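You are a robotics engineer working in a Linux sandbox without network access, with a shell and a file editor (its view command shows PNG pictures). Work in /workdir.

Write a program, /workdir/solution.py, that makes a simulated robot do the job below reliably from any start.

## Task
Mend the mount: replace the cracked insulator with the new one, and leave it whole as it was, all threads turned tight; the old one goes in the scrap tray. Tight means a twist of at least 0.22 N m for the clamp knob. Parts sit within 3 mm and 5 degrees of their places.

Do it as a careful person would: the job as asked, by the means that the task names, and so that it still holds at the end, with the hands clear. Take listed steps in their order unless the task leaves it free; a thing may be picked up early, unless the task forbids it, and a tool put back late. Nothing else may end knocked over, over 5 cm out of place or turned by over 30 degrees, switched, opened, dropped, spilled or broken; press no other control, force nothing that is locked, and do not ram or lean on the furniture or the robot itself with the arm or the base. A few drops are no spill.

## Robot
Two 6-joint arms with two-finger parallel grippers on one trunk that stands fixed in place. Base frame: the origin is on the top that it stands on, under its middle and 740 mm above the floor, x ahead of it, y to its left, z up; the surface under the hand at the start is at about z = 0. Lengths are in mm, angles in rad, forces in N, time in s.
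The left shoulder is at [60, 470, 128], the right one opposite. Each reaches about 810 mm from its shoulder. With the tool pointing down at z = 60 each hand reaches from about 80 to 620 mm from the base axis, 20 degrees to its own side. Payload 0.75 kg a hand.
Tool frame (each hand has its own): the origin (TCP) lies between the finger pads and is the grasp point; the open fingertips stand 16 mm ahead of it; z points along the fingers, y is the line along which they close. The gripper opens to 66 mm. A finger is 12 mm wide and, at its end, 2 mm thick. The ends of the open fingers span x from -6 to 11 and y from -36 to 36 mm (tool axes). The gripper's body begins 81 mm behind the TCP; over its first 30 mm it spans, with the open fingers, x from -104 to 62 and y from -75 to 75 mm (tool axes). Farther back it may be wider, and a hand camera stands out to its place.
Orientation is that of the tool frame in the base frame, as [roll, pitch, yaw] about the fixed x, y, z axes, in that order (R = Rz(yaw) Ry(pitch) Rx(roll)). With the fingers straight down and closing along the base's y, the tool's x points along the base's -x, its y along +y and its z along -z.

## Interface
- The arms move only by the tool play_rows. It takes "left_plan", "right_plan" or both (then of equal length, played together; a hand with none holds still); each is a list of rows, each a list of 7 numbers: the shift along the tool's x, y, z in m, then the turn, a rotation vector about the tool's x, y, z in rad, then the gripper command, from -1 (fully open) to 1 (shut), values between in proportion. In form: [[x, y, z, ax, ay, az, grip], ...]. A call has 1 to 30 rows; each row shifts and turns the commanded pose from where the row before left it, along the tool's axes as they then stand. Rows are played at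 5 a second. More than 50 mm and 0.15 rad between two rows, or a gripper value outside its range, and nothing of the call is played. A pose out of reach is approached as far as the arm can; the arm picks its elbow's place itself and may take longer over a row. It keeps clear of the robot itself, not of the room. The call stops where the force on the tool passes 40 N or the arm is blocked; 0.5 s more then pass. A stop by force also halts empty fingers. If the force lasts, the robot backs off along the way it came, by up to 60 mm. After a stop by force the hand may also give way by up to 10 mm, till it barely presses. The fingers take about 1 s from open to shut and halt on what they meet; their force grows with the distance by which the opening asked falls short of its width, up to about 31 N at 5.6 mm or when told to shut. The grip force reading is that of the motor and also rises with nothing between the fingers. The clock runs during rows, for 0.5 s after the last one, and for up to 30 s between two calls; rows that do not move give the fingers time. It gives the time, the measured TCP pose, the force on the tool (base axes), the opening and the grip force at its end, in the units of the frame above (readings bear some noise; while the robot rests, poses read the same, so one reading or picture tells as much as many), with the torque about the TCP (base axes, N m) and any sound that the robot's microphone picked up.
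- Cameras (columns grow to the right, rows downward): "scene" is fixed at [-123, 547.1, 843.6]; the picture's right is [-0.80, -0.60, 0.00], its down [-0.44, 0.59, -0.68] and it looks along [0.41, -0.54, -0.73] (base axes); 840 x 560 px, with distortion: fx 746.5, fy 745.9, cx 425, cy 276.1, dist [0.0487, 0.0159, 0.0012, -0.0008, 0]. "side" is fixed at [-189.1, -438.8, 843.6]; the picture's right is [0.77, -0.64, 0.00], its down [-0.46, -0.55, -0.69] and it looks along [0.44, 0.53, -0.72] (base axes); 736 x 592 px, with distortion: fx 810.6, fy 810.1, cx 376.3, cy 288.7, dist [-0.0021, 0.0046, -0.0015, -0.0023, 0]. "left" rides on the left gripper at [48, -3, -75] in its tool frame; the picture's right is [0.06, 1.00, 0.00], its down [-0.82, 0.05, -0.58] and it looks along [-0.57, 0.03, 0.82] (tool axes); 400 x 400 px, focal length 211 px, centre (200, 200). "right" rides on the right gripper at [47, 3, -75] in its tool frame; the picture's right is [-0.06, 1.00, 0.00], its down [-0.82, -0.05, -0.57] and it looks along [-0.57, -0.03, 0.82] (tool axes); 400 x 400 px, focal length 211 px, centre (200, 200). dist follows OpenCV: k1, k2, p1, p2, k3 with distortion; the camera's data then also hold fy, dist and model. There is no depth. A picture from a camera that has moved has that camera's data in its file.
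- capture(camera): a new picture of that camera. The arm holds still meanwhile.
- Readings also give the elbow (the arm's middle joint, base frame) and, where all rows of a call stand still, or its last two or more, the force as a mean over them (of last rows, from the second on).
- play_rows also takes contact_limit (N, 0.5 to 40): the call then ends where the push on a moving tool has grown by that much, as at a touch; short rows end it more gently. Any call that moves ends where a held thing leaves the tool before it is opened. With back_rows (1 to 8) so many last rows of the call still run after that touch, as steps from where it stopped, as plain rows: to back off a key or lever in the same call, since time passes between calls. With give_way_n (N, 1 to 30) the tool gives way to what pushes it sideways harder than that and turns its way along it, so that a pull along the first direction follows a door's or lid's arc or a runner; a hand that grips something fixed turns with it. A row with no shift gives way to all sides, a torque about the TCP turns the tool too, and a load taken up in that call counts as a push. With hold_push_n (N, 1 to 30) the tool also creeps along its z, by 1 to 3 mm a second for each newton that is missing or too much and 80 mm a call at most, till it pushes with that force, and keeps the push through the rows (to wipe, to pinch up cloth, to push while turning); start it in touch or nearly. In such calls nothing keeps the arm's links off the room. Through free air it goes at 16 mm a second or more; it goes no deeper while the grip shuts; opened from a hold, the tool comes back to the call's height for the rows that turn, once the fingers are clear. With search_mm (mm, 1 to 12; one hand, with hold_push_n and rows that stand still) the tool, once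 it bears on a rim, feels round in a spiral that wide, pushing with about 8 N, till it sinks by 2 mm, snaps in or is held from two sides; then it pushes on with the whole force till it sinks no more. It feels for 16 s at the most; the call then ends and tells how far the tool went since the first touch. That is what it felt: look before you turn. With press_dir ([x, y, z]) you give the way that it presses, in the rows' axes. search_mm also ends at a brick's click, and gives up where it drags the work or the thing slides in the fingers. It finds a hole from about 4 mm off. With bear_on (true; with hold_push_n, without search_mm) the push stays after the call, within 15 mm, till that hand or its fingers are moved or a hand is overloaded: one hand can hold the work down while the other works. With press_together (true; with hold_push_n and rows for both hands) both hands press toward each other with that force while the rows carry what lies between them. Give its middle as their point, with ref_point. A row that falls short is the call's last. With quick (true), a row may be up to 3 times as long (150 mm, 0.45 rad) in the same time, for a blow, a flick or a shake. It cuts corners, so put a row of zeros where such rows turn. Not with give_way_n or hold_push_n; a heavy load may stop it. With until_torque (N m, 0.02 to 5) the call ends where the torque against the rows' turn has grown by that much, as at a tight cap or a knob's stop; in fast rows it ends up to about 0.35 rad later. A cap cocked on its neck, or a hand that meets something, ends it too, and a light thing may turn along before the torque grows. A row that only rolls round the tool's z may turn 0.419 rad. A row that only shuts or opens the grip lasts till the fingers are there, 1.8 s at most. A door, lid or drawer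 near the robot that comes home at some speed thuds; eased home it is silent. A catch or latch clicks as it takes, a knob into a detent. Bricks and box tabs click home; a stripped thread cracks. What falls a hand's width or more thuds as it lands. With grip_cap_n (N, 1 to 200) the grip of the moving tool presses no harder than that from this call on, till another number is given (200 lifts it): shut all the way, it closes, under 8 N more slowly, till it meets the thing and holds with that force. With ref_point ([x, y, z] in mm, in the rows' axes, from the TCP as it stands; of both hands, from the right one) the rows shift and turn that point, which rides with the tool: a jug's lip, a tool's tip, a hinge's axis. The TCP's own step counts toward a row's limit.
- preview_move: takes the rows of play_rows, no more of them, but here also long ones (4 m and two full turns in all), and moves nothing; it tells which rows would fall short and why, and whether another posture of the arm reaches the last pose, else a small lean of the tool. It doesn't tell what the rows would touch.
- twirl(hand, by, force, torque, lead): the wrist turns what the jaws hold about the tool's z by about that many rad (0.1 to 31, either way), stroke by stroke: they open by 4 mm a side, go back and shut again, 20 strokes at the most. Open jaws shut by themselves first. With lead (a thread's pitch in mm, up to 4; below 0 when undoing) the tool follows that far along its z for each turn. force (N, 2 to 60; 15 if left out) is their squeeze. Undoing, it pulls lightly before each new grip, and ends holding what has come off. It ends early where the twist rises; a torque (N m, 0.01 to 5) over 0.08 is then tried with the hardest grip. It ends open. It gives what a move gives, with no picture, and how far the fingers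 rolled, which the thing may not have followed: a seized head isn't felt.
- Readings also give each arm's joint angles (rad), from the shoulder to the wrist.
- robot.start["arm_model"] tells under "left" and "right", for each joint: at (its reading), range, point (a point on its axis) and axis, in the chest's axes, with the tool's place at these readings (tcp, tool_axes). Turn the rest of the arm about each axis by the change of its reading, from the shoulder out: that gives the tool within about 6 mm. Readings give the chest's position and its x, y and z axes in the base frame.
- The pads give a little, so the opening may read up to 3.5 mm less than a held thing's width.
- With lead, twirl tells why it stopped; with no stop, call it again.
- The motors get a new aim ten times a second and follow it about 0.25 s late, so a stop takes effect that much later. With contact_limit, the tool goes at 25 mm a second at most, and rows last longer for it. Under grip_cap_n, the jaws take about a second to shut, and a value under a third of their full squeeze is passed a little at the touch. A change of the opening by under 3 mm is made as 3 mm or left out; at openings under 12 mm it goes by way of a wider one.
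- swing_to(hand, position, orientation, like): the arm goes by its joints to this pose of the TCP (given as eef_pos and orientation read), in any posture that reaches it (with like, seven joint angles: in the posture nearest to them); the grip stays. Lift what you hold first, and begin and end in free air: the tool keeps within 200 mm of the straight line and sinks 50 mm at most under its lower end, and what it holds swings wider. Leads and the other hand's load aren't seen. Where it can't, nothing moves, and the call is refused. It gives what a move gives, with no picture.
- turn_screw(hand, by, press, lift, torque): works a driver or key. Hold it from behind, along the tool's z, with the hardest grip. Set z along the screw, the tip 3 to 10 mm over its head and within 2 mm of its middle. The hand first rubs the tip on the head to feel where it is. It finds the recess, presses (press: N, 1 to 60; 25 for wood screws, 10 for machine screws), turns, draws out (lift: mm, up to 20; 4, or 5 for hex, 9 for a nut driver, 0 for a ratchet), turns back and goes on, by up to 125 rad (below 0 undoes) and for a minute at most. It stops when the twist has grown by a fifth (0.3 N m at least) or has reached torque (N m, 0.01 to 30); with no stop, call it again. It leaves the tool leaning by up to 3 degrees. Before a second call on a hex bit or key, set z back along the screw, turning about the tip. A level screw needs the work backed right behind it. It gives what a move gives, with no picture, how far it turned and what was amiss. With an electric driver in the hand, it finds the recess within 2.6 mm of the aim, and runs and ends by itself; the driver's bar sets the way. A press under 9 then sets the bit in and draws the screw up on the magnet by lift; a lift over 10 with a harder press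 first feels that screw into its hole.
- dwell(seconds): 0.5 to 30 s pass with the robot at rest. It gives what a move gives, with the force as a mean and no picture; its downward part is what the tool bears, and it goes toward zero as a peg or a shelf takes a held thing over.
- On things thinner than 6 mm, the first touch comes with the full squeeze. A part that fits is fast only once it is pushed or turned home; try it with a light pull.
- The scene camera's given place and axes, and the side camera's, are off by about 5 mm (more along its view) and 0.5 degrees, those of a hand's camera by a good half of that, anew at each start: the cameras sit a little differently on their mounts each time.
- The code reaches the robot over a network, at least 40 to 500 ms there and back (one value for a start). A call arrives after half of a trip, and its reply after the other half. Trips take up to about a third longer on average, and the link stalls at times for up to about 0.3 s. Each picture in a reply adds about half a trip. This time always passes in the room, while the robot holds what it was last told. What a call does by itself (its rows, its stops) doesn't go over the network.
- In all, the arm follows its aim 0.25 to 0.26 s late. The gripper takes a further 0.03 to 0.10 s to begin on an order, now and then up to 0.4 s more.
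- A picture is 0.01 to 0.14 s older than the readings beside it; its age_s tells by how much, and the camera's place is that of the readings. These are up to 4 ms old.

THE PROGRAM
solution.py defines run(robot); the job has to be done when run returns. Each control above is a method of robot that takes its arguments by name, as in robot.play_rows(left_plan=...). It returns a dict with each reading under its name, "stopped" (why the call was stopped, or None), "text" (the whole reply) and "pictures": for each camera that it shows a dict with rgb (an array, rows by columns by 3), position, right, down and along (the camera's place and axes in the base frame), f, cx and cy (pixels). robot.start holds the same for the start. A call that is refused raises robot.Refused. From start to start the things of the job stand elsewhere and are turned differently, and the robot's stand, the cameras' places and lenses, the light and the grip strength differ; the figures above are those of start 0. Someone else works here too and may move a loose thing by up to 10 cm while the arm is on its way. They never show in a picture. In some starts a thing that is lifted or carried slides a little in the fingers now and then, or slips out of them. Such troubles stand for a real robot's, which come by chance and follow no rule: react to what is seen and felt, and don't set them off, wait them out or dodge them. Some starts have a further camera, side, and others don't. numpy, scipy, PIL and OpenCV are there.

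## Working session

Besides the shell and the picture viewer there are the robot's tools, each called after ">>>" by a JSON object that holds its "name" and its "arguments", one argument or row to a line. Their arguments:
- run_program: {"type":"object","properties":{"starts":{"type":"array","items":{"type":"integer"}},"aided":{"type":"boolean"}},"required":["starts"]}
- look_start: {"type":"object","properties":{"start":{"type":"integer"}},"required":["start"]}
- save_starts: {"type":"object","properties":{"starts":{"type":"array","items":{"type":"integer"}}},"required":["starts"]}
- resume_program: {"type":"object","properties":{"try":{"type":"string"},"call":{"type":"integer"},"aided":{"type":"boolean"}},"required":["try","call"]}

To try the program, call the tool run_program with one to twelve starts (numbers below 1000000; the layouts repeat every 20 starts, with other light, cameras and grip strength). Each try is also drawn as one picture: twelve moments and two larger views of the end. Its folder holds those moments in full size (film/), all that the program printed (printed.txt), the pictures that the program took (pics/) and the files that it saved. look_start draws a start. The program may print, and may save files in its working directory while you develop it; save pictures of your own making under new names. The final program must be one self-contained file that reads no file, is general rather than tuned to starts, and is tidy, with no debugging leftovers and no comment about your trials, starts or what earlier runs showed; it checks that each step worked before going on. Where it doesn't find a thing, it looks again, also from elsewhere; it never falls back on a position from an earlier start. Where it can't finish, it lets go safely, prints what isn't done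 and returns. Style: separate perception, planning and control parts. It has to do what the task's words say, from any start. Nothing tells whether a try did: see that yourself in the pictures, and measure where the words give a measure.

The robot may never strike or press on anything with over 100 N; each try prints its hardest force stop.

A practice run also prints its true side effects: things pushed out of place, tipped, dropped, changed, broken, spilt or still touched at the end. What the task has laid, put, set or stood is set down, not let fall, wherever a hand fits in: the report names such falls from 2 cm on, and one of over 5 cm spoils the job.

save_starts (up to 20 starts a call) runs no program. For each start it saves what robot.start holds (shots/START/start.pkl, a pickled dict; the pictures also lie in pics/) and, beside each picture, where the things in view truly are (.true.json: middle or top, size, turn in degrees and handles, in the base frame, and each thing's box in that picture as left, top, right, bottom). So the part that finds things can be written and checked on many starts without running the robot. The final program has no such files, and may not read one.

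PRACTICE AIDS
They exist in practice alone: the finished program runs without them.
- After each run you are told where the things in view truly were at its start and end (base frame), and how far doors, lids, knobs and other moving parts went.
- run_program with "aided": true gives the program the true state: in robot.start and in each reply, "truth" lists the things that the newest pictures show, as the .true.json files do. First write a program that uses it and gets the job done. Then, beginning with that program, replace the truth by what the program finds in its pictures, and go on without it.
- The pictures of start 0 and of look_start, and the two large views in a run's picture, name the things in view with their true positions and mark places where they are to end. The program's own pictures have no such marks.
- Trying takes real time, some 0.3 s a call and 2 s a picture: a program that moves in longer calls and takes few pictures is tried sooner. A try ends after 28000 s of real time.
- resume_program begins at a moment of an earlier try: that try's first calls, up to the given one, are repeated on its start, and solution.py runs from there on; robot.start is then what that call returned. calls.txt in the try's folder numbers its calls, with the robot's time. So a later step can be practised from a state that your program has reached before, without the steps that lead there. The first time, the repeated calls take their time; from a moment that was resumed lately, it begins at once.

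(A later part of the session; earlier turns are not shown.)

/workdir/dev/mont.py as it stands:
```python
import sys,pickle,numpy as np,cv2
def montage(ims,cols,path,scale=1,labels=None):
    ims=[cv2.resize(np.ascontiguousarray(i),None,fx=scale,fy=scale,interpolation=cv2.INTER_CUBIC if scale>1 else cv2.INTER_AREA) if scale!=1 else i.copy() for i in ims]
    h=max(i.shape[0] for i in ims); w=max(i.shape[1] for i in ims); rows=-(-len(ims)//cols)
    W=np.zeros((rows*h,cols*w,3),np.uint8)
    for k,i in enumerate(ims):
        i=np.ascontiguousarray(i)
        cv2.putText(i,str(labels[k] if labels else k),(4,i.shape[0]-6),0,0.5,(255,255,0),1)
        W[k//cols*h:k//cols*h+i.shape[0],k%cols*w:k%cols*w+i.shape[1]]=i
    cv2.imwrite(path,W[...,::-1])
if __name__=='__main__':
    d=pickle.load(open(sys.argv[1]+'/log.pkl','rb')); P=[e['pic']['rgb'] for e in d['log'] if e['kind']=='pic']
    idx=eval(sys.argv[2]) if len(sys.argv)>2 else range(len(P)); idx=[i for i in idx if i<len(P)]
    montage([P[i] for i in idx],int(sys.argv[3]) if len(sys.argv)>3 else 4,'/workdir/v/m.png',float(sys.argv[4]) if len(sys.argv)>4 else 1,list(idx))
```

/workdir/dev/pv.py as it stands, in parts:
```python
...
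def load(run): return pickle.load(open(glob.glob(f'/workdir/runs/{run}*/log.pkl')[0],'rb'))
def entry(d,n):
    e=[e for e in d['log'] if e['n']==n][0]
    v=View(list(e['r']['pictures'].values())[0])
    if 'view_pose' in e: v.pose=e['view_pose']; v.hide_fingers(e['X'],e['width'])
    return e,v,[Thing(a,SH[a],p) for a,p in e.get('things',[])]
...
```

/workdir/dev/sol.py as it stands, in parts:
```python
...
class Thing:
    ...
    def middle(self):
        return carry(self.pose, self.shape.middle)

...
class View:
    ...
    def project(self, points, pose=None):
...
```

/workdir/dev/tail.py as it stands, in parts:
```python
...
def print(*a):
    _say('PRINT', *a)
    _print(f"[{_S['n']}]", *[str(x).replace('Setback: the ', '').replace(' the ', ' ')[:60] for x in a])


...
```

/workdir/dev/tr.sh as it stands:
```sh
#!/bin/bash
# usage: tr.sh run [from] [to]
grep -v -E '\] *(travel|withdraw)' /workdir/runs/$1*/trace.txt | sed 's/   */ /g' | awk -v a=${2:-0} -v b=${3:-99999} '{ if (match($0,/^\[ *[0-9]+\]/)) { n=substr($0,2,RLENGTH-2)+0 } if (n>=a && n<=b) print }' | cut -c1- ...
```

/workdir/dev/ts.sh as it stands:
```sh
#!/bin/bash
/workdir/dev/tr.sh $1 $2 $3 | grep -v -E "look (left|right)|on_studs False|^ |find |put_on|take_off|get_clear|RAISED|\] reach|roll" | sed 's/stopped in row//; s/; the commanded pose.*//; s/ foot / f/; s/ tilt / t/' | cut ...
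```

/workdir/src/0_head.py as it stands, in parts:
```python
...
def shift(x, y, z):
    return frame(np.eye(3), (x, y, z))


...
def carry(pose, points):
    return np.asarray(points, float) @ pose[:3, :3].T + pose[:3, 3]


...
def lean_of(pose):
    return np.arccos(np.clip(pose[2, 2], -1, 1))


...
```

```bash
cd /workdir; sed -n 331,640p src/6_job.py
```

```text
        for _ in range(ATTEMPTS):
            pose = plan_spot(self.terrain(thing), chains, thing, arm.grasp, shunned)
            if pose is None:
                break
            self.travel(arm, raised(pose, 70) @ inverse(arm.grasp))
            if self.observer.looks_bare(self.look(arm), thing, pose):
                return self.set_down(arm, pose)
            refused.append(pose[:3, 3] * (1, 1, 0))
        raise Failure(f"there is no free spot for the {thing.name}")

    def righter(self, thing):
        """The arm that is to stand a thing up. An insulator is alike at both ends, so either may count as its top."""
        terrain, poses = self.terrain(thing), [thing.pose]
        if thing.shape in (SOUND_INSULATOR, CRACKED_INSULATOR) and not stands(thing):
            poses.append(thing.pose @ shift(0, 0, thing.shape.size[2]) @ turn(np.pi, 0, 0))
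        for arm in self.nearest_arms(thing.middle()):
            for pose in poses:
                if plan_grip(terrain, arm.chain, thing.at(pose), 0, righting_only=True):
                    thing.pose = pose
                    return arm
        return self.takers(thing)[0]

    def stand_up(self, thing):
        """See to it that a loose thing stands upright on the bench, a quarter turn at a time."""
        for _ in range(ATTEMPTS):
            if lean_of(thing.pose) < 0.045 and thing.bottom() < 3:
                return
            arm = self.righter(thing)
            self.pick(arm, thing)
            self.park(arm)
        raise Failure(f"the {thing.name} does not come upright")

    def fetch(self, thing, place):
        """Pick a thing with an arm that can take it to a place; if there is none, pass it over on the bench."""
        bringers = self.arms_for(place, f"place for the {thing.name}")
        for _ in range(ATTEMPTS):
            if not self.bearer(thing):
                if not thing.mounted:
                    self.stand_up(thing)
                self.pick(min(self.takers(thing), key=lambda arm: arm not in bringers), thing)
            arm = self.bearer(thing)
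            if arm in bringers and is_usual(thing.shape, arm.grasp):
                return arm
            self.park(arm, for_both=arm not in bringers)
        raise Failure(f"the {thing.name} cannot be taken straight from above")

    def hand_for(self, arm, pose, yaw):
        """The hand's pose that has the load at this pose, or turned so that it looks the same, nearest to a yaw."""
        angle = wrapped(yaw - hand_yaw(pose @ inverse(arm.grasp)))
        if not arm.load.shape.is_round:
            angle = np.pi * np.round(angle / np.pi)
        return pose @ turn(0, 0, angle) @ inverse(arm.grasp)

    def yaw_at(self, arm, pose, facing):
        """The hand's best yaw for putting its load at a pose."""
        hand = plan_turn(self.terrain(arm.load), arm.chain, arm.load.shape, pose, arm.grasp, facing)
        if hand is None:
            self.start_over(arm, "is held so that it does not get to its place")
        return hand_yaw(hand)

    def start_over(self, arm, trouble):
        """Put the load down, to take it anew."""
        thing = arm.load
        self.lift(arm)
        self.park(arm)
        raise Setback(f"the {thing.name} {trouble}")

    # ---- on the studs

    def line_up(self, arm, yaw, gap):
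        """Hold the load over its seat, with its foot this far above the studs."""
        above = at_height(arm.load.seat, STUD_TOP + gap)
        for _ in range(4):
            arm.reach(self.hand_for(arm, above, yaw), 0.6, 1.5, step=8)
            if self.look(arm).shows_load and arm.is_at(self.hand_for(arm, above, yaw), 0.8, 2):
                break

    def bring(self, arm, yaw):
        """Take the load to just above its seat."""
        self.travel(arm, self.hand_for(arm, at_height(arm.load.seat, STUD_TOP + 30), yaw))
        self.look(arm)
        if lean_of(FINGERS_DOWN @ arm.grasp) > 0.3:
            self.start_over(arm, "has turned in the fingers")

    def put_on(self, thing):
        """Thread a part onto the studs and lower it to its seat."""
        if thing.lost:
            self.find(thing)
        if thing.mounted:
            return
        seat = thing.seat
        arm = self.fetch(thing, seat[:3, 3])
        yaw = self.yaw_at(arm, seat, self.facing(arm, seat[:3, 3]))
        self.bring(arm, yaw)
        for _ in range(ATTEMPTS):
            self.line_up(arm, yaw, 5)
            arm.aim(self.hand_for(arm, at_height(seat, STUD_TOP - 6), yaw), step=3, free=False)
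            arm.check_load()
            self.look(arm)
            if thing.pose[2, 3] < STUD_TOP - 3 and lean_of(thing.pose) < 0.05:
                break
        else:
            self.start_over(arm, "does not go onto the studs")
        arm.aim(self.hand_for(arm, raised(seat, -2), yaw), step=5, free=False)
        arm.check_load()
        if thing.pose[2, 3] > seat[2, 3] + 4:
            raise Setback(f"the {thing.name} does not go down to its seat")
        self.let_go(arm)
        if not self.observer.on_studs(self.look(arm), thing):
            thing.lost = True
            raise Setback(f"the {thing.name} is not seen at its seat")

    def keep_on(self, part):
        """See to it that a part is still on the studs."""
        if part.mounted and not any(self.observer.on_studs(view, part) for view in self.views_of(part.middle(), 170, 3)):
            part.lost = True
        self.put_on(part)

    def follows_pull(self, arm):
        """Pull lightly at the knob in the fingers. It stays if its thread holds."""
        start = arm.pose
        for pull in (4, 7, 10, 13):
            arm.aim(raised(start, pull), step=8, free=False)
            if arm.force[2] < -THREAD_PULL:
                arm.relax()
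                return False
            if arm.pose[2, 3] > start[2, 3] + 6:
                break
        return True

    def stroke_range(self, arm, knob):
        yaws = plan_stroke(self.terrain(knob), arm.chain, knob.seat[:3, 3] + (0, 0, KNOB.grip_z + 5))
        if yaws is None or yaws[1] - yaws[0] < 1:
            raise Failure(f"there is no room to turn the {knob.name}")
        return yaws

    def grip_knob(self, arm, knob, yaw):
        """Shut the fingers on a knob that is on its stud."""
        if arm is not self.busy or apart(arm.pose, knob.seat) > 8 or arm.pose[2, 3] > STUD_TOP + 40:
            self.travel(arm, hand_down(*knob.seat[:2, 3], STUD_TOP + 55, yaw))
            self.look(arm)
        arm.reach(hand_down(*knob.seat[:2, 3], knob.pose[2, 3] + KNOB.grip_z, yaw), 1.0, 2, step=10)
        self.shut_on(arm, knob, KNOB.size[0])

    def unscrew(self, arm, knob):
        """Turn a knob till it comes off its stud, and lift it."""
        first, last = self.stroke_range(arm, knob)
        for _ in range(int(60 / (last - first))):
            self.grip_knob(arm, knob, first)
            arm.roll(last - first, lead=THREAD_PITCH)
            height = min(STUD_TOP, knob.pose[2, 3] + THREAD_PITCH * (last - first) / (2 * np.pi))
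            knob.pose = at_height(knob.seat, height)
            arm.grasp = inverse(arm.pose) @ upright(*arm.pose[:2, 3], height)
            if height > STUD_TOP - 2.5 and self.follows_pull(arm):
                arm.load, knob.pose = knob, arm.pose @ arm.grasp
                return self.lift(arm)
            arm.set_opening(STROKE_OPENING)
            arm.roll(first - last)
        raise Failure(f"the {knob.name} does not come off")

    def start_thread(self, knob):
        """Set a knob on its stud and turn it till its thread holds. Gives the arm that did it."""
        seat = knob.seat
        arm = self.fetch(knob, seat[:3, 3])
        last, first = self.stroke_range(arm, knob)
        self.bring(arm, first)
        for _ in range(ATTEMPTS):
            self.line_up(arm, first, 3)
            arm.aim(self.hand_for(arm, at_height(seat, STUD_TOP - 2.5), first), step=3, free=False)
            arm.check_load()
            if self.look(arm).shows_load and apart(knob.pose, seat) < 1.3:
                arm.roll(last - first, 0.25, THREAD_PITCH)
                arm.check_load()
                if not self.follows_pull(arm):
                    arm.load, knob.pose, knob.mounted = None, at_height(seat, STUD_TOP - 2), True
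                    arm.set_opening(STROKE_OPENING)
                    arm.roll(first - last)
                    return arm
                arm.reach(raised(arm.pose, 5), 3, 3)
                arm.roll(first - last)
        self.start_over(arm, "does not take its thread")

    def turn_down(self, arm, angle):
        """One clockwise stroke with the knob in the fingers. Gives how far it went, and whether the knob is tight."""
        start = arm.joints[5]
        if arm.roll(-angle, 0.15, THREAD_PITCH, until_torque=SEATING_TWIST):
            for _ in range(int(angle / 0.06)):
                if abs(arm.joints[5] - start) >= angle or arm.torque[2] >= TIGHT_TWIST:
                    break
                arm.roll(-0.06, rest=2)
        return abs(arm.joints[5] - start), arm.torque[2] >= TIGHT_TWIST

    def screw_on(self, knob):
        """Put a knob on its stud and turn it tight."""
        if knob.lost:
            self.find(knob)
        if knob.mounted:
            self.unscrew(self.takers(knob)[0], knob)
        arm = self.start_thread(knob)
        last, first = self.stroke_range(arm, knob)
        for _ in range(int(50 / (first - last))):
            self.grip_knob(arm, knob, first)
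            turned, tight = self.turn_down(arm, first - last)
            knob.pose = at_height(knob.seat, max(KNOB_SEAT, knob.pose[2, 3] - THREAD_PITCH * turned / (2 * np.pi)))
            if tight:
                break
            arm.set_opening(STROKE_OPENING)
            arm.roll(turned)
        else:
            raise Setback(f"the {knob.name} does not get tight")
        twist = arm.torque[2]
        arm.set_opening(OPEN)
        arm.reach(raised(arm.pose, 45), 4, 6, step=10)
        self.observer.on_studs(self.look(arm), knob)
        if knob.pose[2, 3] > KNOB_SEAT + 3.5:
            raise Setback(f"the {knob.name} jams above the holder")
        print(f"The {knob.name} is tight: the wrist read {twist:.2f} N m.")

    def take_off(self, thing):
        """Take a part off the mount and stand it on the bench."""
        if thing.lost:
            self.find(thing)
        if thing.mounted and not self.bearer(thing):
            (self.unscrew if thing.shape is KNOB else self.pick)(self.takers(thing)[0], thing)
        if self.bearer(thing):
            self.park(self.bearer(thing))
        self.stand_up(thing)

    def scrap(self, thing, tray):
        """Put a part into the tray, unless it is there."""
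        for sought in (thing, tray):
            if sought.lost:
                self.find(sought)
        inside = (abs(carry(inverse(tray.pose), thing.middle())) < (*TRAY.size[:2] / 2 - 15, 35)).all()
        if inside and not self.bearer(thing):
            return
        arm = self.fetch(thing, tray.middle())
        yaw = self.yaw_at(arm, upright(*tray.pose[:2, 3], TRAY_FLOOR), arm.chain.bearing(tray.middle()))
        self.travel(arm, self.hand_for(arm, upright(*tray.pose[:2, 3], 90), yaw))
        self.check_place(arm, tray, 6.0)
        self.set_down(arm, self.hand_for(arm, upright(*tray.pose[:2, 3], TRAY_FLOOR), yaw) @ arm.grasp)


class Repair:
    """The parts of the mount, and the steps that mend it."""

    def __init__(self, robot):
        self.shop = Workshop(robot)
        self.knobs = [Thing(f"{side} knob", KNOB) for side in ("right", "left")]
        self.insulators = [Thing("insulator", SOUND_INSULATOR) for _ in STUD_PLACES]
        self.bar, self.holder = Thing("feed bar", BAR), Thing("holder", HOLDER)
        self.spare, self.tray = Thing("new insulator", SOUND_INSULATOR), Thing("scrap tray", TRAY)
        self.cracked = self.sound = None

    def take_stock(self):
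        shop, observer = self.shop, self.shop.observer
        seats = {self.bar: shift(0, 0, BAR_SEAT), self.holder: shift(0, 0, HOLDER_SEAT)}
        for knob, insulator, y in zip(self.knobs, self.insulators, STUD_PLACES):
            seats.update({knob: shift(0, y, KNOB_SEAT), insulator: shift(0, y, PLATE_TOP)})
        if observer.plate is None:
            shop.find_mount(seats)
        views = shop.survey()
        for thing in (self.spare, self.tray):
            if not observer.spot(views, thing):
                shop.find(thing)
        self.cracked = shop.find_cracked(views, self.insulators)
        self.cracked.name, self.cracked.shape = "cracked insulator", CRACKED_INSULATOR
        self.spare.seat = self.cracked.seat
        self.sound = next(old for old in self.insulators if old is not self.cracked)

    def check_scrap(self):
        self.shop.is_in_place(self.cracked)
        self.shop.scrap(self.cracked, self.tray)

    def steps(self):
        shop = self.shop
        return [
            ("find the parts", self.take_stock),
            *((f"take off the {part.name}", partial(shop.take_off, part))
              for part in (*self.knobs, self.holder, self.bar)),
            ("scrap the cracked insulator", lambda: shop.scrap(self.cracked, self.tray)),
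            ("put on the new insulator", partial(shop.put_on, self.spare)),
            ("see that the sound insulator is still in place", lambda: shop.keep_on(self.sound)),
            *((f"put on the {part.name}", partial(shop.put_on, part)) for part in (self.bar, self.holder)),
            *((f"screw the {knob.name} tight", partial(shop.screw_on, knob)) for knob in self.knobs),
            ("see that the cracked insulator is still in the tray", self.check_scrap),
            ("take the hands clear", shop.withdraw),
        ]


def run(robot):
    repair = Repair(robot)
    steps = repair.steps()
    try:
        while steps:
            repair.shop.persist(steps[0][1])
            steps.pop(0)
        print("The mount is mended, and the cracked insulator is in the scrap tray.")
    except (Failure, robot.Refused) as error:
        print(f"Stopped: {error}. Not done: {'; '.join(text for text, _ in steps)}.")
        try:
            repair.shop.persist(repair.shop.give_up)
        except (Failure, robot.Refused) as later:
            print(f"The hands could not be taken clear: {later}.")
```

```bash
cd /workdir; cat dev/kv.py; cat dev/tail.py; cat dev/st.py; cat dev/inject.py; ls runs | tail -30; du -sh runs
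```

```text
from pv import *
# usage: kv.py run n name ... : crops round a thing, raw and with edges
def crop(run,n,name,pose=None,z=4,r=45):
    e,v,T=entry(load(run),n); t=[t for t in T if t.name==name][0]
    if pose is not None: t=t.at(pose)
    c=v.project(t.middle()[None])[0].astype(int).clip(r,400-r)
    a=np.clip(255*(e['r']['pictures'][e['side']]['rgb']/255.)**0.6,0,255).astype(np.uint8)
    a=cv2.resize(a,None,fx=z,fy=z,interpolation=cv2.INTER_CUBIC); b=a.copy()
    oth=[o for o in T if o.name!=name]
    p,px,nn,ch=predict_edges(v,t,oth)
    for q in px: cv2.circle(b,tuple(((q+.5)*z).astype(int).tolist()),1,(0,255,0),-1)
    for q in measure_edges(v,t,oth,4).pixels: cv2.circle(b,tuple(((q+.5)*z).astype(int).tolist()),1,(255,0,0),-1)
    s=np.s_[(c[1]-r)*z:(c[1]+r)*z,(c[0]-r)*z:(c[0]+r)*z]
    return np.vstack([a[s],b[s]])
if __name__=='__main__':
    a=sys.argv[1:]; cv2.imwrite('/workdir/v/m.png',np.hstack([crop(a[k],int(a[k+1]),a[k+2].replace('_',' '),z=3,r=52) for k in range(0,len(a),3)])[...,::-1])
# ---- development logging (not part of the final program)
import pickle as _pk, time as _tm, traceback as _tb
_f = lambda v, p=1: ' '.join(f'{x:.{p}f}' for x in v)
_LOG, _S = [], dict(n=0, depth=0, truth=None, shop=None, t=0)


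_TR, _print = open('trace.txt', 'w'), print


def _say(*a):
    _print(f"[{_S['n']:3d}]" + '  ' * _S['depth'], *a, file=_TR, flush=True)


def print(*a):
    _say('PRINT', *a)
    _print(f"[{_S['n']}]", *[str(x).replace('Setback: the ', '').replace(' the ', ' ')[:60] for x in a])


class _Proxy:
    def __init__(s, robot):
        s._r, s.start, s.Refused = robot, robot.start, robot.Refused

    def __getattr__(s, name):
        def call(**kw):
            r = getattr(s._r, name)(**kw)
            _S['n'] += 1
            if 'time' in r: _S['t'] = r['time']
            _LOG.append(dict(kind=name, n=_S['n'], kw=kw, r=r))
            if r.get('truth'):
                _S['truth'] = r['truth']
            if name != 'capture' and (r.get('stopped') or 'sound' in r or 'short' in r['text']):
                _say('!!', r.get('stopped'), '|', r.get('sound'), '|', [l for l in r['text'].split('\n') if not l.startswith(('left', 'right', 'chest', 'time', 'stopped'))])
            return r
        return call


def _name(x):
    if isinstance(x, Thing): return x.name
    if isinstance(x, Arm): return x.side
    if isinstance(x, np.ndarray) and x.shape == (4, 4): return '(' + _f(x[:3, 3]) + f' yaw {np.degrees(hand_yaw(x)):.0f} lean {np.degrees(lean_of(x)):.1f})'
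    if isinstance(x, np.ndarray) and x.ndim == 1: return '[' + _f(x) + ']'
    if isinstance(x, (float, np.floating)): return f'{x:.2f}'
    if isinstance(x, (list, dict)): return f'<{len(x)}>'
    if isinstance(x, View): return 'view'
    return str(x)


def _wrap(cls, name, after=None, before=True):
    old = getattr(cls, name)

    def new(self, *a, **k):
        if before:
            _say(name, *[_name(x) for x in a], *[f'{q}={_name(x)}' for q, x in k.items()])
        _S['depth'] += before
        n0 = _S['n']
        try:
            r = old(self, *a, **k)
        except (Setback, Failure) as e:
            if not getattr(e, 'told', 0):
                e.told = 1; _say('RAISED', type(e).__name__, e)
            raise
        finally:
            _S['depth'] -= before
        if after:
            _S['calls'] = _S['n'] - n0
            after(self, r, *a, **k)
        return r
    setattr(cls, name, new)


def _true(name, pose):
    key = {'left knob': 'clamp knob', 'right knob': 'clamp knob', 'new insulator': 'insulator', 'feed bar': 'copper feed bar', 'holder': 'electrode holder'}.get(name, name)
    c = [t for t in _S['truth'] or [] if t['name'] == key and 'centre' in t]
    if not c or 'off' not in _S: return ''
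    t = min(c, key=lambda t: np.linalg.norm(np.array(t['centre'][:2]) - pose[:2, 3]))
    return f" TRUE {_f(carry(_S['off'], t['centre'])[:2])} foot {t['foot_top_z'][0]} tilt {t['tilt']} yaw {t['yaw']}"


def _err(arm, goal):
    p = arm.pose
    return f"e {_f(p[:3, 3] - goal[:3, 3])} | {_f(np.degrees(rotation_vector(p[:3, :3] @ goal[:3, :3].T)))} F {_f(arm.reply[arm.side + '_wrist_force'], 0)} w {arm.width}"


_fits = []
_fit0 = fit_pose


def fit_pose(view, thing, *a, **k):
    r = _fit0(view, thing, *a, **k)
    _fits.append((thing.name, r))
    del _fits[:-12]
    return r


def _fitstr(name):
    c = [r for n, r in _fits if n == name]
    if name == 'mount': c.sort(key=lambda r: r.count * r.support)
    return f'{name.split()[-1]} {c[-1].support:.2f}/{c[-1].count} d {_f(c[-1].twist[:3])} | {_f(np.degrees(c[-1].twist[3:]))}' if c else ''


def _looked(obs, view, arm):
    _LOG[-1].update(view_pose=view.pose.copy(), X=arm.hand_eye.camera_on_hand(), width=arm.width, side=arm.side,
                    things=[(t.name, t.pose.copy()) for t in obs.things], load=arm.load and arm.load.name)
    if obs.plate and 'off' not in _S:
        c = [t for t in _S['truth0'] or [] if t['name'] == 'copper feed bar']
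        if c: _S['off'] = obs.plate.pose @ shift(-c[0]['centre'][0], -c[0]['centre'][1], 0)
    s = f"look {arm.side} {_name(arm.pose)} {'' if view.shows_mount else 'NO'} {_fitstr('mount')}"
    if arm.load:
        s += f"\n{' ' * (8 + 2 * _S['depth'])}{'' if view.shows_load else 'NO'} {_fitstr(arm.load.name)} grasp {_f(arm.grasp[:3, 3])} at {_name(arm.load.pose)}" + _true(arm.load.name, arm.load.pose)
    _say(s)
    _fits.clear()


_wrap(Observer, 'look', _looked, False)
_wrap(Observer, 'confirm', lambda o, r, view, t, *a: _say('confirm', r, _fitstr(t.name), _name(t.pose), _true(t.name, t.pose)), False)
_wrap(Observer, 'spot', lambda o, r, views, t, *a, **k: _say('spot', t.name, r, _name(t.pose), _true(t.name, t.pose)), False)
_wrap(Observer, 'examine', lambda o, r, views, t: _say('EXAMINE', t.name, r, _name(t.pose), 'middle', _name(t.middle()), _true(t.name, t.pose)), False)
_wrap(Observer, 'tell_cracked', lambda o, r, views, ins: _say('cracked', r and _name(r.pose), [count_colour(views, old, o.without(old)).tolist() for old in ins]), False)
_wrap(Observer, 'on_studs', lambda o, r, view, t: _say('on_studs', r, _fitstr(t.name), _name(t.pose), _true(t.name, t.pose)), False)
_wrap(Observer, 'spot_mount', lambda o, r, *a: _say('mount', r and _name(o.plate.pose)), False)
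_wrap(Observer, 'turns_out_overturned', lambda o, r, v, t: r and _say('OVERTURNED', _name(t.pose), _true(t.name, t.pose)), False)
_wrap(Observer, 'looks_bare', lambda o, r, *a: r or _say('NOT BARE'), False)
_wrap(Observer, 'add_relief', lambda o, r, *a: (_say('relief', len(o.relief)), _LOG[-1].update(relief=o.relief)), False)
_wrap(HandEye, 'learn_fingers', lambda e, r, *a: _say('fingers', e.knows_fingers, _f(e.errors[18:21]), _f(np.degrees(e.errors[21:]), 2)), False)
_wrap(Arm, 'reach', lambda arm, r, goal, *a, **k: _S['calls'] and (len(a) == 0 or a[0] < 1 or _S['calls'] > 3) and _say('reach', _name(goal), f"n={_S['calls']}", _err(arm, goal)), False)
_wrap(Arm, 'aim', lambda arm, r, goal, *a, **k: k.get('free', True) or _say('press', _name(goal), _err(arm, goal)), False)
_wrap(Arm, 'roll', lambda arm, r, angle, *a, **k: arm.opening or _say(f'roll {angle:.2f}', _name(arm.pose), 'F', _f(arm.reply[arm.side + '_wrist_force'], 0), 'T', arm.reply[arm.side + '_torque'], 'w', arm.width), False)
_l0 = Lag.learn


def _learn(self, joints, lag, change):
    pred = (self._terms(joints, np.sign(change)) * self.state).sum(1)
    _l0(self, joints, lag, change)
    _LOG[-1]['lag'] = dict(joints=joints, lag=lag, change=change, pred=pred, state=self.state.copy())


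Lag.learn = _learn
for _n, _v in list(vars(Workshop).items()):
    if callable(_v) and _n not in ('__init__', 'terrain', 'arms_for', 'facing', 'hand_for', 'stroke_range', 'shut_on', 'follows_pull', 'let_go', 'lift', 'persist', 'bearer', 'takers', 'turn_down', 'line_up', 'fetch', 'map_ground', 'nearest_arms', 'views_of', 'sights', 'check_place', 'yaw_at', 'bring', 'grip_knob', 'stand_up', 'righter', 'is_in_place'):
        _wrap(Workshop, _n)
_wrap(Workshop, '__init__', lambda o, r, *a: _S.update(shop=o), False)
_pr0, _pg0 = plan_route, plan_grip


def plan_route(*a):
    r = _pr0(*a)
    if r and len(r) > 2: _say('DETOUR', *[_name(x) for x in r])
    return r


def plan_grip(terrain, chain, thing, facing, **k):
    r = _pg0(terrain, chain, thing, facing, **k)
    if not k and (r is None or r.opening < OPEN or not stands(thing)): _say('GRIP', r and (r.opening, _name(thing.pose @ inverse(r.grasp))))
    return r


_run = run


def run(robot):
    _S['truth0'] = robot.start.get('truth')
    t0 = _tm.process_time()
    try:
        _run(_Proxy(robot))
    except Exception:
        _say(_tb.format_exc()); print(_tb.format_exc().strip().split('\n')[-1])
    finally:
        print('calls', _S['n'], 'cpu', round(_tm.process_time() - t0))
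        _pk.dump(dict(log=_LOG, start=robot.start), open('log.pkl', 'wb'))
from pv import *
def state(run,n):
    d=load(run); s=d['start']
    chains={h:Chain(s['arm_model'][h],np.array(s['chest position'])) for h in ('left','right')}
    relief=[e['relief'] for e in d['log'] if 'relief' in e][-1]
    n=[e['n'] for e in d['log'] if 'things' in e and e['n']<=n][-1]
    e,v,T=entry(d,n)
    g=Terrain.ground(relief,[c.shoulder for c in chains.values()])
    return d,chains,relief,g,{t.name+('2' if t.name=='insulator' and k>3 else ''):t for k,t in enumerate(T)},T
def hmap(ter,pts=(),z=1.0):
    h=ter.heights[0]; im=cv2.applyColorMap(np.clip(np.sqrt(h/300)*255,0,255).astype(np.uint8),cv2.COLORMAP_JET)
    for p in pts:
        c=np.round((p[:2]-Terrain.CORNER)/2).astype(int); im[c[0],c[1]]=255
    return im[::-1,::-1]
def truths(d,name):
    last=None
    for e in d['log']:
        for t in e['r'].get('truth') or []:
            if t['name']==name and 'centre' in t:
                k=(t['centre'],t['yaw'],t['tilt'])
                if k!=last: print(e['n'],k); last=k


# ---- practice only: drops on purpose, to test the recovery
_SALT, _MOST, _CHANCE = SALT_, MOST_, CHANCE_
_I = dict(rng=None, done=0, decided=False, open_from=None)
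_lift0, _follow0, _swing0, _get0 = Workshop.lift, Arm._follow, Arm.swing, _Proxy.__getattr__


def _lift(self, arm):
    if _I['rng'] is None:
        _I['rng'] = np.random.default_rng(_SALT + int(abs(self.observer.robot.start['left_eef_pos'][0]) * 1000))
    chance = _CHANCE.get(arm.load.name.split()[-1], 0)
    _I['decided'] = _I['done'] < _MOST and _S['n'] > _I.get('rest', 0) and _I['rng'].random() < chance
    return _lift0(self, arm)


def _swing(self, goal):
    _I['swinging'] = bool(self.load and _I['decided'])
    try:
        return _swing0(self, goal)
    finally:
        _I['swinging'] = False


def _follow(self, path, *a, **k):
    if _I.get('swinging'):
        _I.update(swinging=False, decided=False, done=_I['done'] + 1, rest=_S['n'] + 70)
        cut = int(_I['rng'].integers(0, len(path)))
        path = list(path[:cut + 4])
        _I['open_from'] = cut
        print(f'DROP {self.load.name} row {cut}')
        _follow0(self, path, *a, **k)
        _I['open_from'] = None
        self.width = 0.0
        return None
    return _follow0(self, path, *a, **k)


def _get(s, name):
    call = _get0(s, name)

    def changed(**kw):
        if name == 'play_rows' and _I['open_from'] is not None:
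            for key in kw:
                if key.endswith('_plan'):
                    kw[key] = [r[:6] + [-1.0] if i >= _I['open_from'] else r for i, r in enumerate(kw[key])]
        return call(**kw)
    return changed


Workshop.lift, Arm._follow, Arm.swing, _Proxy.__getattr__ = _lift, _follow, _swing, _get
019_start19
019_start2
019_start8
020_start0
020_start10
020_start14
020_start19
020_start3
020_start6
021_start1
021_start2
021_start4
022_start20
022_start21
022_start22
022_start23
022_start24
022_start25
022_start26
022_start27
023_start28
023_start29
023_start30
023_start31
023_start32
023_start33
023_start34
023_start35
023_start36
023_start37
4.0G	runs
```

```bash
cd /workdir; cat dev/pv.py; cd dev; python - <<'E'
from pv import *
d=load('023_start30')
for e in d['log']:
    if e['kind']=='capture' and e['n']==154:
        for t in e['r']['truth']: print(t)
E
```

```text
# usage: pv.py run n1 n2 ... [z=..]: pictures of these calls with the believed edges
from dv import *
import sys
SH={'mount':PLATE,'left knob':KNOB,'right knob':KNOB,'clamp knob':KNOB,'insulator':SOUND_INSULATOR,'new insulator':SOUND_INSULATOR,'cracked insulator':CRACKED_INSULATOR,'feed bar':BAR,'holder':HOLDER,'scrap tray':TRAY}
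def load(run): return pickle.load(open(glob.glob(f'/workdir/runs/{run}*/log.pkl')[0],'rb'))
def entry(d,n):
    e=[e for e in d['log'] if e['n']==n][0]
    v=View(list(e['r']['pictures'].values())[0])
    if 'view_pose' in e: v.pose=e['view_pose']; v.hide_fingers(e['X'],e['width'])
    return e,v,[Thing(a,SH[a],p) for a,p in e.get('things',[])]
if __name__=='__main__':
    ims=[];d=None;z=1.5;raw=False
    for a in sys.argv[1:]:
        if '_' in a: d=load(a)
        elif a.startswith('z='): z=float(a[2:])
        elif a=='raw': raw=not raw
        else:
            e,v,T=entry(d,int(a)); ims.append(overlay(v,[] if raw else T,z))
    h=max(i.shape[0] for i in ims); w=max(i.shape[1] for i in ims); c=min(len(ims),max(1,1300//w))
    out=np.zeros((h*((len(ims)+c-1)//c),w*c,3),np.uint8)
    for k,i in enumerate(ims): out[k//c*h:k//c*h+i.shape[0],k%c*w:k%c*w+i.shape[1]]=i
    cv2.imwrite('/workdir/v/m.png',out[...,::-1])
{'name': 'insulator', 'centre': [161.0, 177.0, 23.0], 'size': [41.0, 41.0, 45.0], 'yaw': 114.0, 'tilt': 0, 'foot_top_z': [0.0, 45.0]}
{'name': 'insulator', 'centre': [280.0, 45.0, 38.0], 'size': [41.0, 41.0, 45.0], 'yaw': -90.0, 'tilt': 0, 'foot_top_z': [15.0, 60.0]}
{'name': 'copper feed bar', 'centre': [280.0, 100.0, 64.0], 'size': [170.0, 30.0, 8.0], 'yaw': -90.0, 'tilt': 0, 'foot_top_z': [60.0, 68.0]}
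{'name': 'electrode holder', 'centre': [280.0, 100.0, 79.0], 'size': [150.0, 42.0, 22.0], 'yaw': -90.0, 'tilt': 0, 'foot_top_z': [68.0, 90.0]}
{'name': 'clamp knob', 'centre': [283.0, 261.0, 12.0], 'size': [37.0, 37.0, 24.0], 'yaw': 160.0, 'tilt': 0, 'foot_top_z': [0.0, 24.0]}
{'name': 'clamp knob', 'centre': [375.0, 128.0, 12.0], 'size': [37.0, 37.0, 24.0], 'yaw': 45.0, 'tilt': 0, 'foot_top_z': [0.0, 24.0]}
{'name': 'cracked insulator', 'centre': [280.0, 155.0, 38.0], 'size': [41.0, 41.0, 45.0], 'yaw': -90.0, 'tilt': 0, 'foot_top_z': [15.0, 60.0]}
{'name': 'scrap tray', 'top': [137.0, -99.0, 4.0], 'size': [144.0, 114.0], 'yaw': -79.0}
{'name': 'leaflet', 'centre': [591.0, 156.0, 133.0], 'size': [420.0, 193.0, 265.0], 'yaw': -101.0, 'tilt': 0, 'foot_top_z': [0.0, 265.0]}
{'name': 'scrap tray', 'centre': [137.0, -99.0, 18.0], 'size': [150.0, 120.0, 35.0], 'yaw': -79.0, 'tilt': 0, 'foot_top_z': [0.0, 35.0]}
```

```bash
cd /workdir; dev/ts.sh 023_start30 140 200 200 | head -70
```

```text
[142] press (278.8 150.7 115.6 yaw 99 lean 179.9) e -0.4 0.6 -0.4 | 0.3 0.4 0.1 F -1 1 -8 w 35.4
[143] press (278.8 150.7 118.6 yaw 99 lean 179.9) e -0.0 -0.4 -0.3 | 0.3 0.3 0.1 F -0 1 -7 w 35.4
[145] park left
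[147] set_down left (278.0 256.0 0.0 yaw -159 lean 0.0)
[150] press (278.0 256.1 19.4 yaw -60 lean 179.4) e 1.8 -0.2 2.2 | -0.2 -0.1 -0.5 F 0 -1 20 w 35.4
[154] confirm False knob 0.52/32 d 0.0 -1.4 0.5 | 0.1 -0.0 0.0 (280.5 256.7 -0.5 yaw -160 lean 0.4) TRUE 280.2 256.0 f0.0 t0 yaw 160.0
[154] PRINT Setback: the left knob does not rest as it was put.
[159] confirm True knob 1.00/31 d 1.1 1.3 0.1 | 0.0 0.0 0.0 (373.7 124.6 0.1 yaw 89 lean 0.0) TRUE 372.9 123.5 f0.0 t0 yaw 45.0
[161] confirm True insulator 0.97/71 d -1.1 -0.2 -0.1 | -0.1 0.2 -0.0 (157.2 171.1 -0.1 yaw 0 lean 0.2) TRUE 158.7 171.3 f0.0 t0 yaw 114.0
[161] locate left knob
[163] spot left knob True (280.0 257.8 0.0 yaw -180 lean 0.0) TRUE 280.2 256.0 f0.0 t0 yaw 160.0
[167] EXAMINE left knob True (292.2 260.3 7.9 yaw 106 lean 52.1) middle [283.1 257.6 15.3] TRUE 280.2 256.0 f0.0 t0 yaw 160.0
[167] pick left left knob
[167] GRIP (66.0, '(278.5 256.3 27.0 yaw -164 lean 157.9)')
[171] confirm True knob 0.63/31 d -2.1 0.1 0.6 | -1.2 5.6 4.4 (291.2 262.2 8.3 yaw -67 lean 51.0) TRUE 280.2 256.0 f0.0 t0 yaw 160.0
[171] PRINT Setback: the left knob leaves the fingers less room than it seemed.
[174] pick left left knob
[174] GRIP (66.0, '(281.4 258.0 28.5 yaw -157 lean 174.0)')
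[178] confirm True knob 0.56/28 d -0.6 1.7 1.1 | -2.8 2.6 2.1 (291.2 262.9 9.9 yaw -63 lean 49.4) TRUE 280.2 256.0 f0.0 t0 yaw 160.0
[181] confirm False knob 0.51/38 d -2.3 -0.4 -0.9 | -2.0 6.5 4.7 (291.2 262.9 9.9 yaw -63 lean 49.4) TRUE 280.2 256.0 f0.0 t0 yaw 160.0
[181] PRINT Setback: the left knob is not where it was.
[186] confirm True knob 0.97/30 d 0.4 0.1 0.1 | 0.0 -0.0 0.0 (373.6 125.0 0.1 yaw 89 lean 0.0) TRUE 372.9 123.5 f0.0 t0 yaw 45.0
[188] confirm True insulator 0.99/67 d -0.0 -0.4 -0.1 | -0.0 0.3 -0.0 (157.3 170.7 -0.1 yaw -0 lean 0.3) TRUE 158.7 171.3 f0.0 t0 yaw 114.0
[188] locate left knob
[190] spot left knob True (357.3 129.7 28.0 yaw 1 lean 52.1) TRUE 372.9 123.5 f0.0 t0 yaw 45.0
[194] EXAMINE left knob True (371.9 122.2 38.3 yaw 180 lean 180.0) middle [371.9 122.2 26.3] TRUE 372.9 123.5 f0.0 t0 yaw 45.0
[194] pick left left knob
[194] GRIP (66.0, '(376.4 130.0 35.3 yaw 60 lean 135.0)')
[198] confirm True knob 0.93/39 d 2.6 -3.5 0.4 | -0.1 0.0 0.0 (374.5 125.7 38.0 yaw 180 lean 179.9) TRUE 372.9 123.5 f0.0 t0 yaw 45.0
```

```bash
cd /workdir/dev; python - <<'E'
from kv import *
import glob
rows=[]
for run in ['023_start30','023_start28','023_start32','023_start33','022_start21','022_start24']:
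    d=load(run); ims=[]
    for e in d['log']:
        if e['kind']=='capture' and 'things' in e and e['load'] is None:
            _,v,T=entry(d,e['n'])
            for t in T:
                if 'knob' in t.name and lean_of(t.pose)<.1:
                    c=v.project(t.middle()[None])[0]
                    if np.linalg.norm(t.middle()-v.eye)<135 and 60<c[0]<340 and 60<c[1]<340:
                        ims.append((e['n'],t.name))
    ims=ims[::max(1,len(ims)//4)][:4]
    print(run,ims)
    r=[]
    for n,name in ims:
        e,v,T=entry(d,n); t=[t for t in T if t.name==name][0]
        c=v.project(t.middle()[None])[0].astype(int).clip(52,400-52)
        a=np.clip(255*(e['r']['pictures'][e['side']]['rgb']/255.)**0.6,0,255).astype(np.uint8)
        r.append(cv2.resize(a[c[1]-52:c[1]+52,c[0]-52:c[0]+52],None,fx=2.3,fy=2.3,interpolation=cv2.INTER_CUBIC))
    while len(r)<4: r.append(r[0]*0)
    rows.append(np.vstack(r))
cv2.imwrite('/workdir/v/m.png',np.hstack(rows)[...,::-1])
E
```

```text
023_start30 [(31, 'right knob'), (201, 'right knob'), (335, 'left knob'), (591, 'left knob')]
023_start28 [(483, 'right knob'), (546, 'left knob')]
023_start32 [(286, 'left knob'), (319, 'right knob'), (393, 'left knob')]
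023_start33 [(320, 'right knob'), (387, 'right knob'), (552, 'right knob'), (646, 'left knob')]
022_start21 [(32, 'right knob'), (71, 'left knob'), (219, 'left knob'), (359, 'right knob')]
022_start24 [(135, 'right knob'), (225, 'left knob'), (290, 'right knob'), (464, 'right knob')]
```

View /workdir/v/m.png

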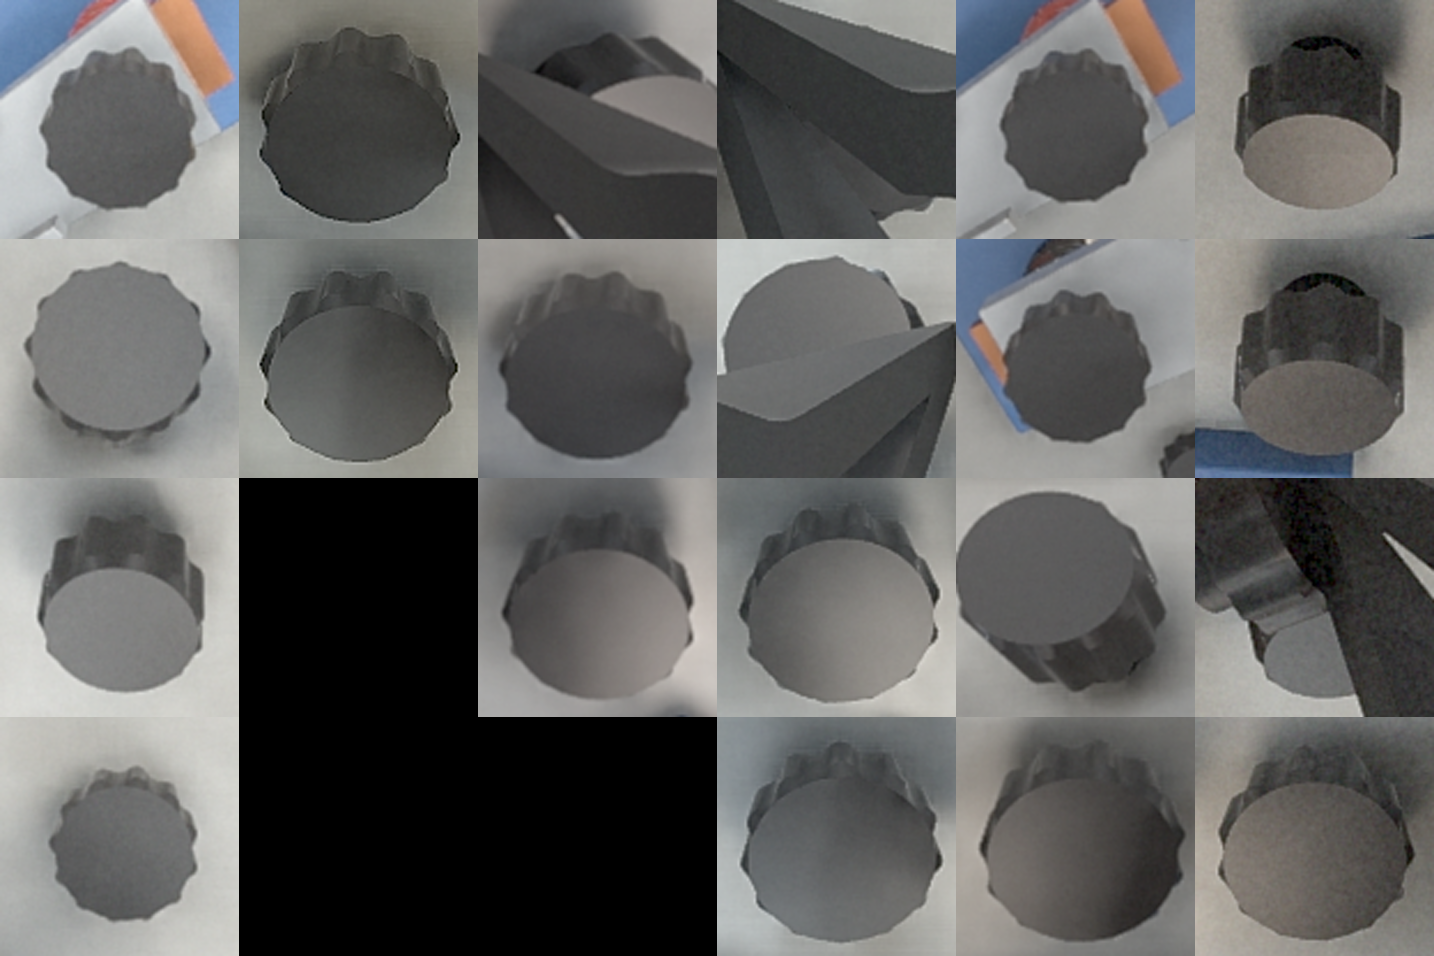

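```bash
cd /workdir/dev; cat dv.py | head -40; cat > kb.py <<'E'
# collects views of knobs with their truth
from pv import *
import glob,os
out=[]
for path in sorted(glob.glob('/workdir/runs/02[0-3]_*/log.pkl')):
    run=path.split('/')[-2]; d=pickle.load(open(path,'rb'))
    tr0=d['start'].get('truth')
    if not tr0: continue
    c=[t for t in tr0 if t['name']=='copper feed bar']
    if not c: continue
    for e in d['log']:
        if e['kind']!='capture' or not e.get('things'): continue
        T=dict((a,p) for a,p in e['things'])
        off=T['mount']@shift(-c[0]['centre'][0],-c[0]['centre'][1],0)
        ks=[(carry(off,t['centre']),t['tilt'],t['foot_top_z'],t['yaw']) for t in e['r'].get('truth',[]) if t['name']=='clamp knob']
        if not ks: continue
        out.append(dict(run=run,n=e['n'],pic=e['r']['pictures'][e['side']],pose=e['view_pose'],X=e['X'],width=e['width'],things=e['things'],load=e['load'],knobs=ks))
print(len(out)); pickle.dump(out,open('/tmp/kb.pkl','wb'))
E
python kb.py
```

```text
import sys; sys.path.insert(0,'/workdir/dev')
import pickle,json,glob,time
from sol import *
from mont import montage
f_=lambda v,p=1:' '.join(f'{x:6.{p}f}' for x in v)
def rpose(r,h): return frame(Rotation.from_euler('xyz',r[h+'_orientation']).as_matrix(),r[h+'_eef_pos'])
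def truth(i):
    seen={}
    for f in glob.glob(f'/workdir/shots/{i}/pics/*.true.json'):
        for t in json.load(open(f))['things']:
            if 'centre' in t: seen[(t['name'],tuple(t['centre']))]=t
    return list(seen.values())
def overlay(view,things,z=2,others=()):
    im=cv2.resize(np.clip(view.colour,0,255).astype(np.uint8),None,fx=z,fy=z,interpolation=cv2.INTER_CUBIC)
    m=cv2.resize(view.open,None,fx=z,fy=z,interpolation=cv2.INTER_NEAREST); im[(cv2.dilate(m,np.ones((2,2),np.uint8))-m)>0]=(255,0,255)
    for t in things:
        for u in predict_edges(view,t,[o for o in [*things,*others] if o is not t])[1]:
            cv2.circle(im,tuple(int(round(x)) for x in (u+.5)*z-.5),1,(0,255,0),-1)
    return im
def stack(M,knobs=(-55,55),holder=True,bar=True,cracked=True):
    S=[Thing('ins',SOUND_INSULATOR,M@shift(0,-55,15))]+[Thing('knob',KNOB,M@shift(0,y,82)) for y in knobs]
    if cracked: S.append(Thing('cr',CRACKED_INSULATOR,M@shift(0,55,15)))
    if bar: S.append(Thing('bar',BAR,M@shift(0,0,60)))
    if holder: S.append(Thing('holder',HOLDER,M@shift(0,0,68)))
    return S
2351
```

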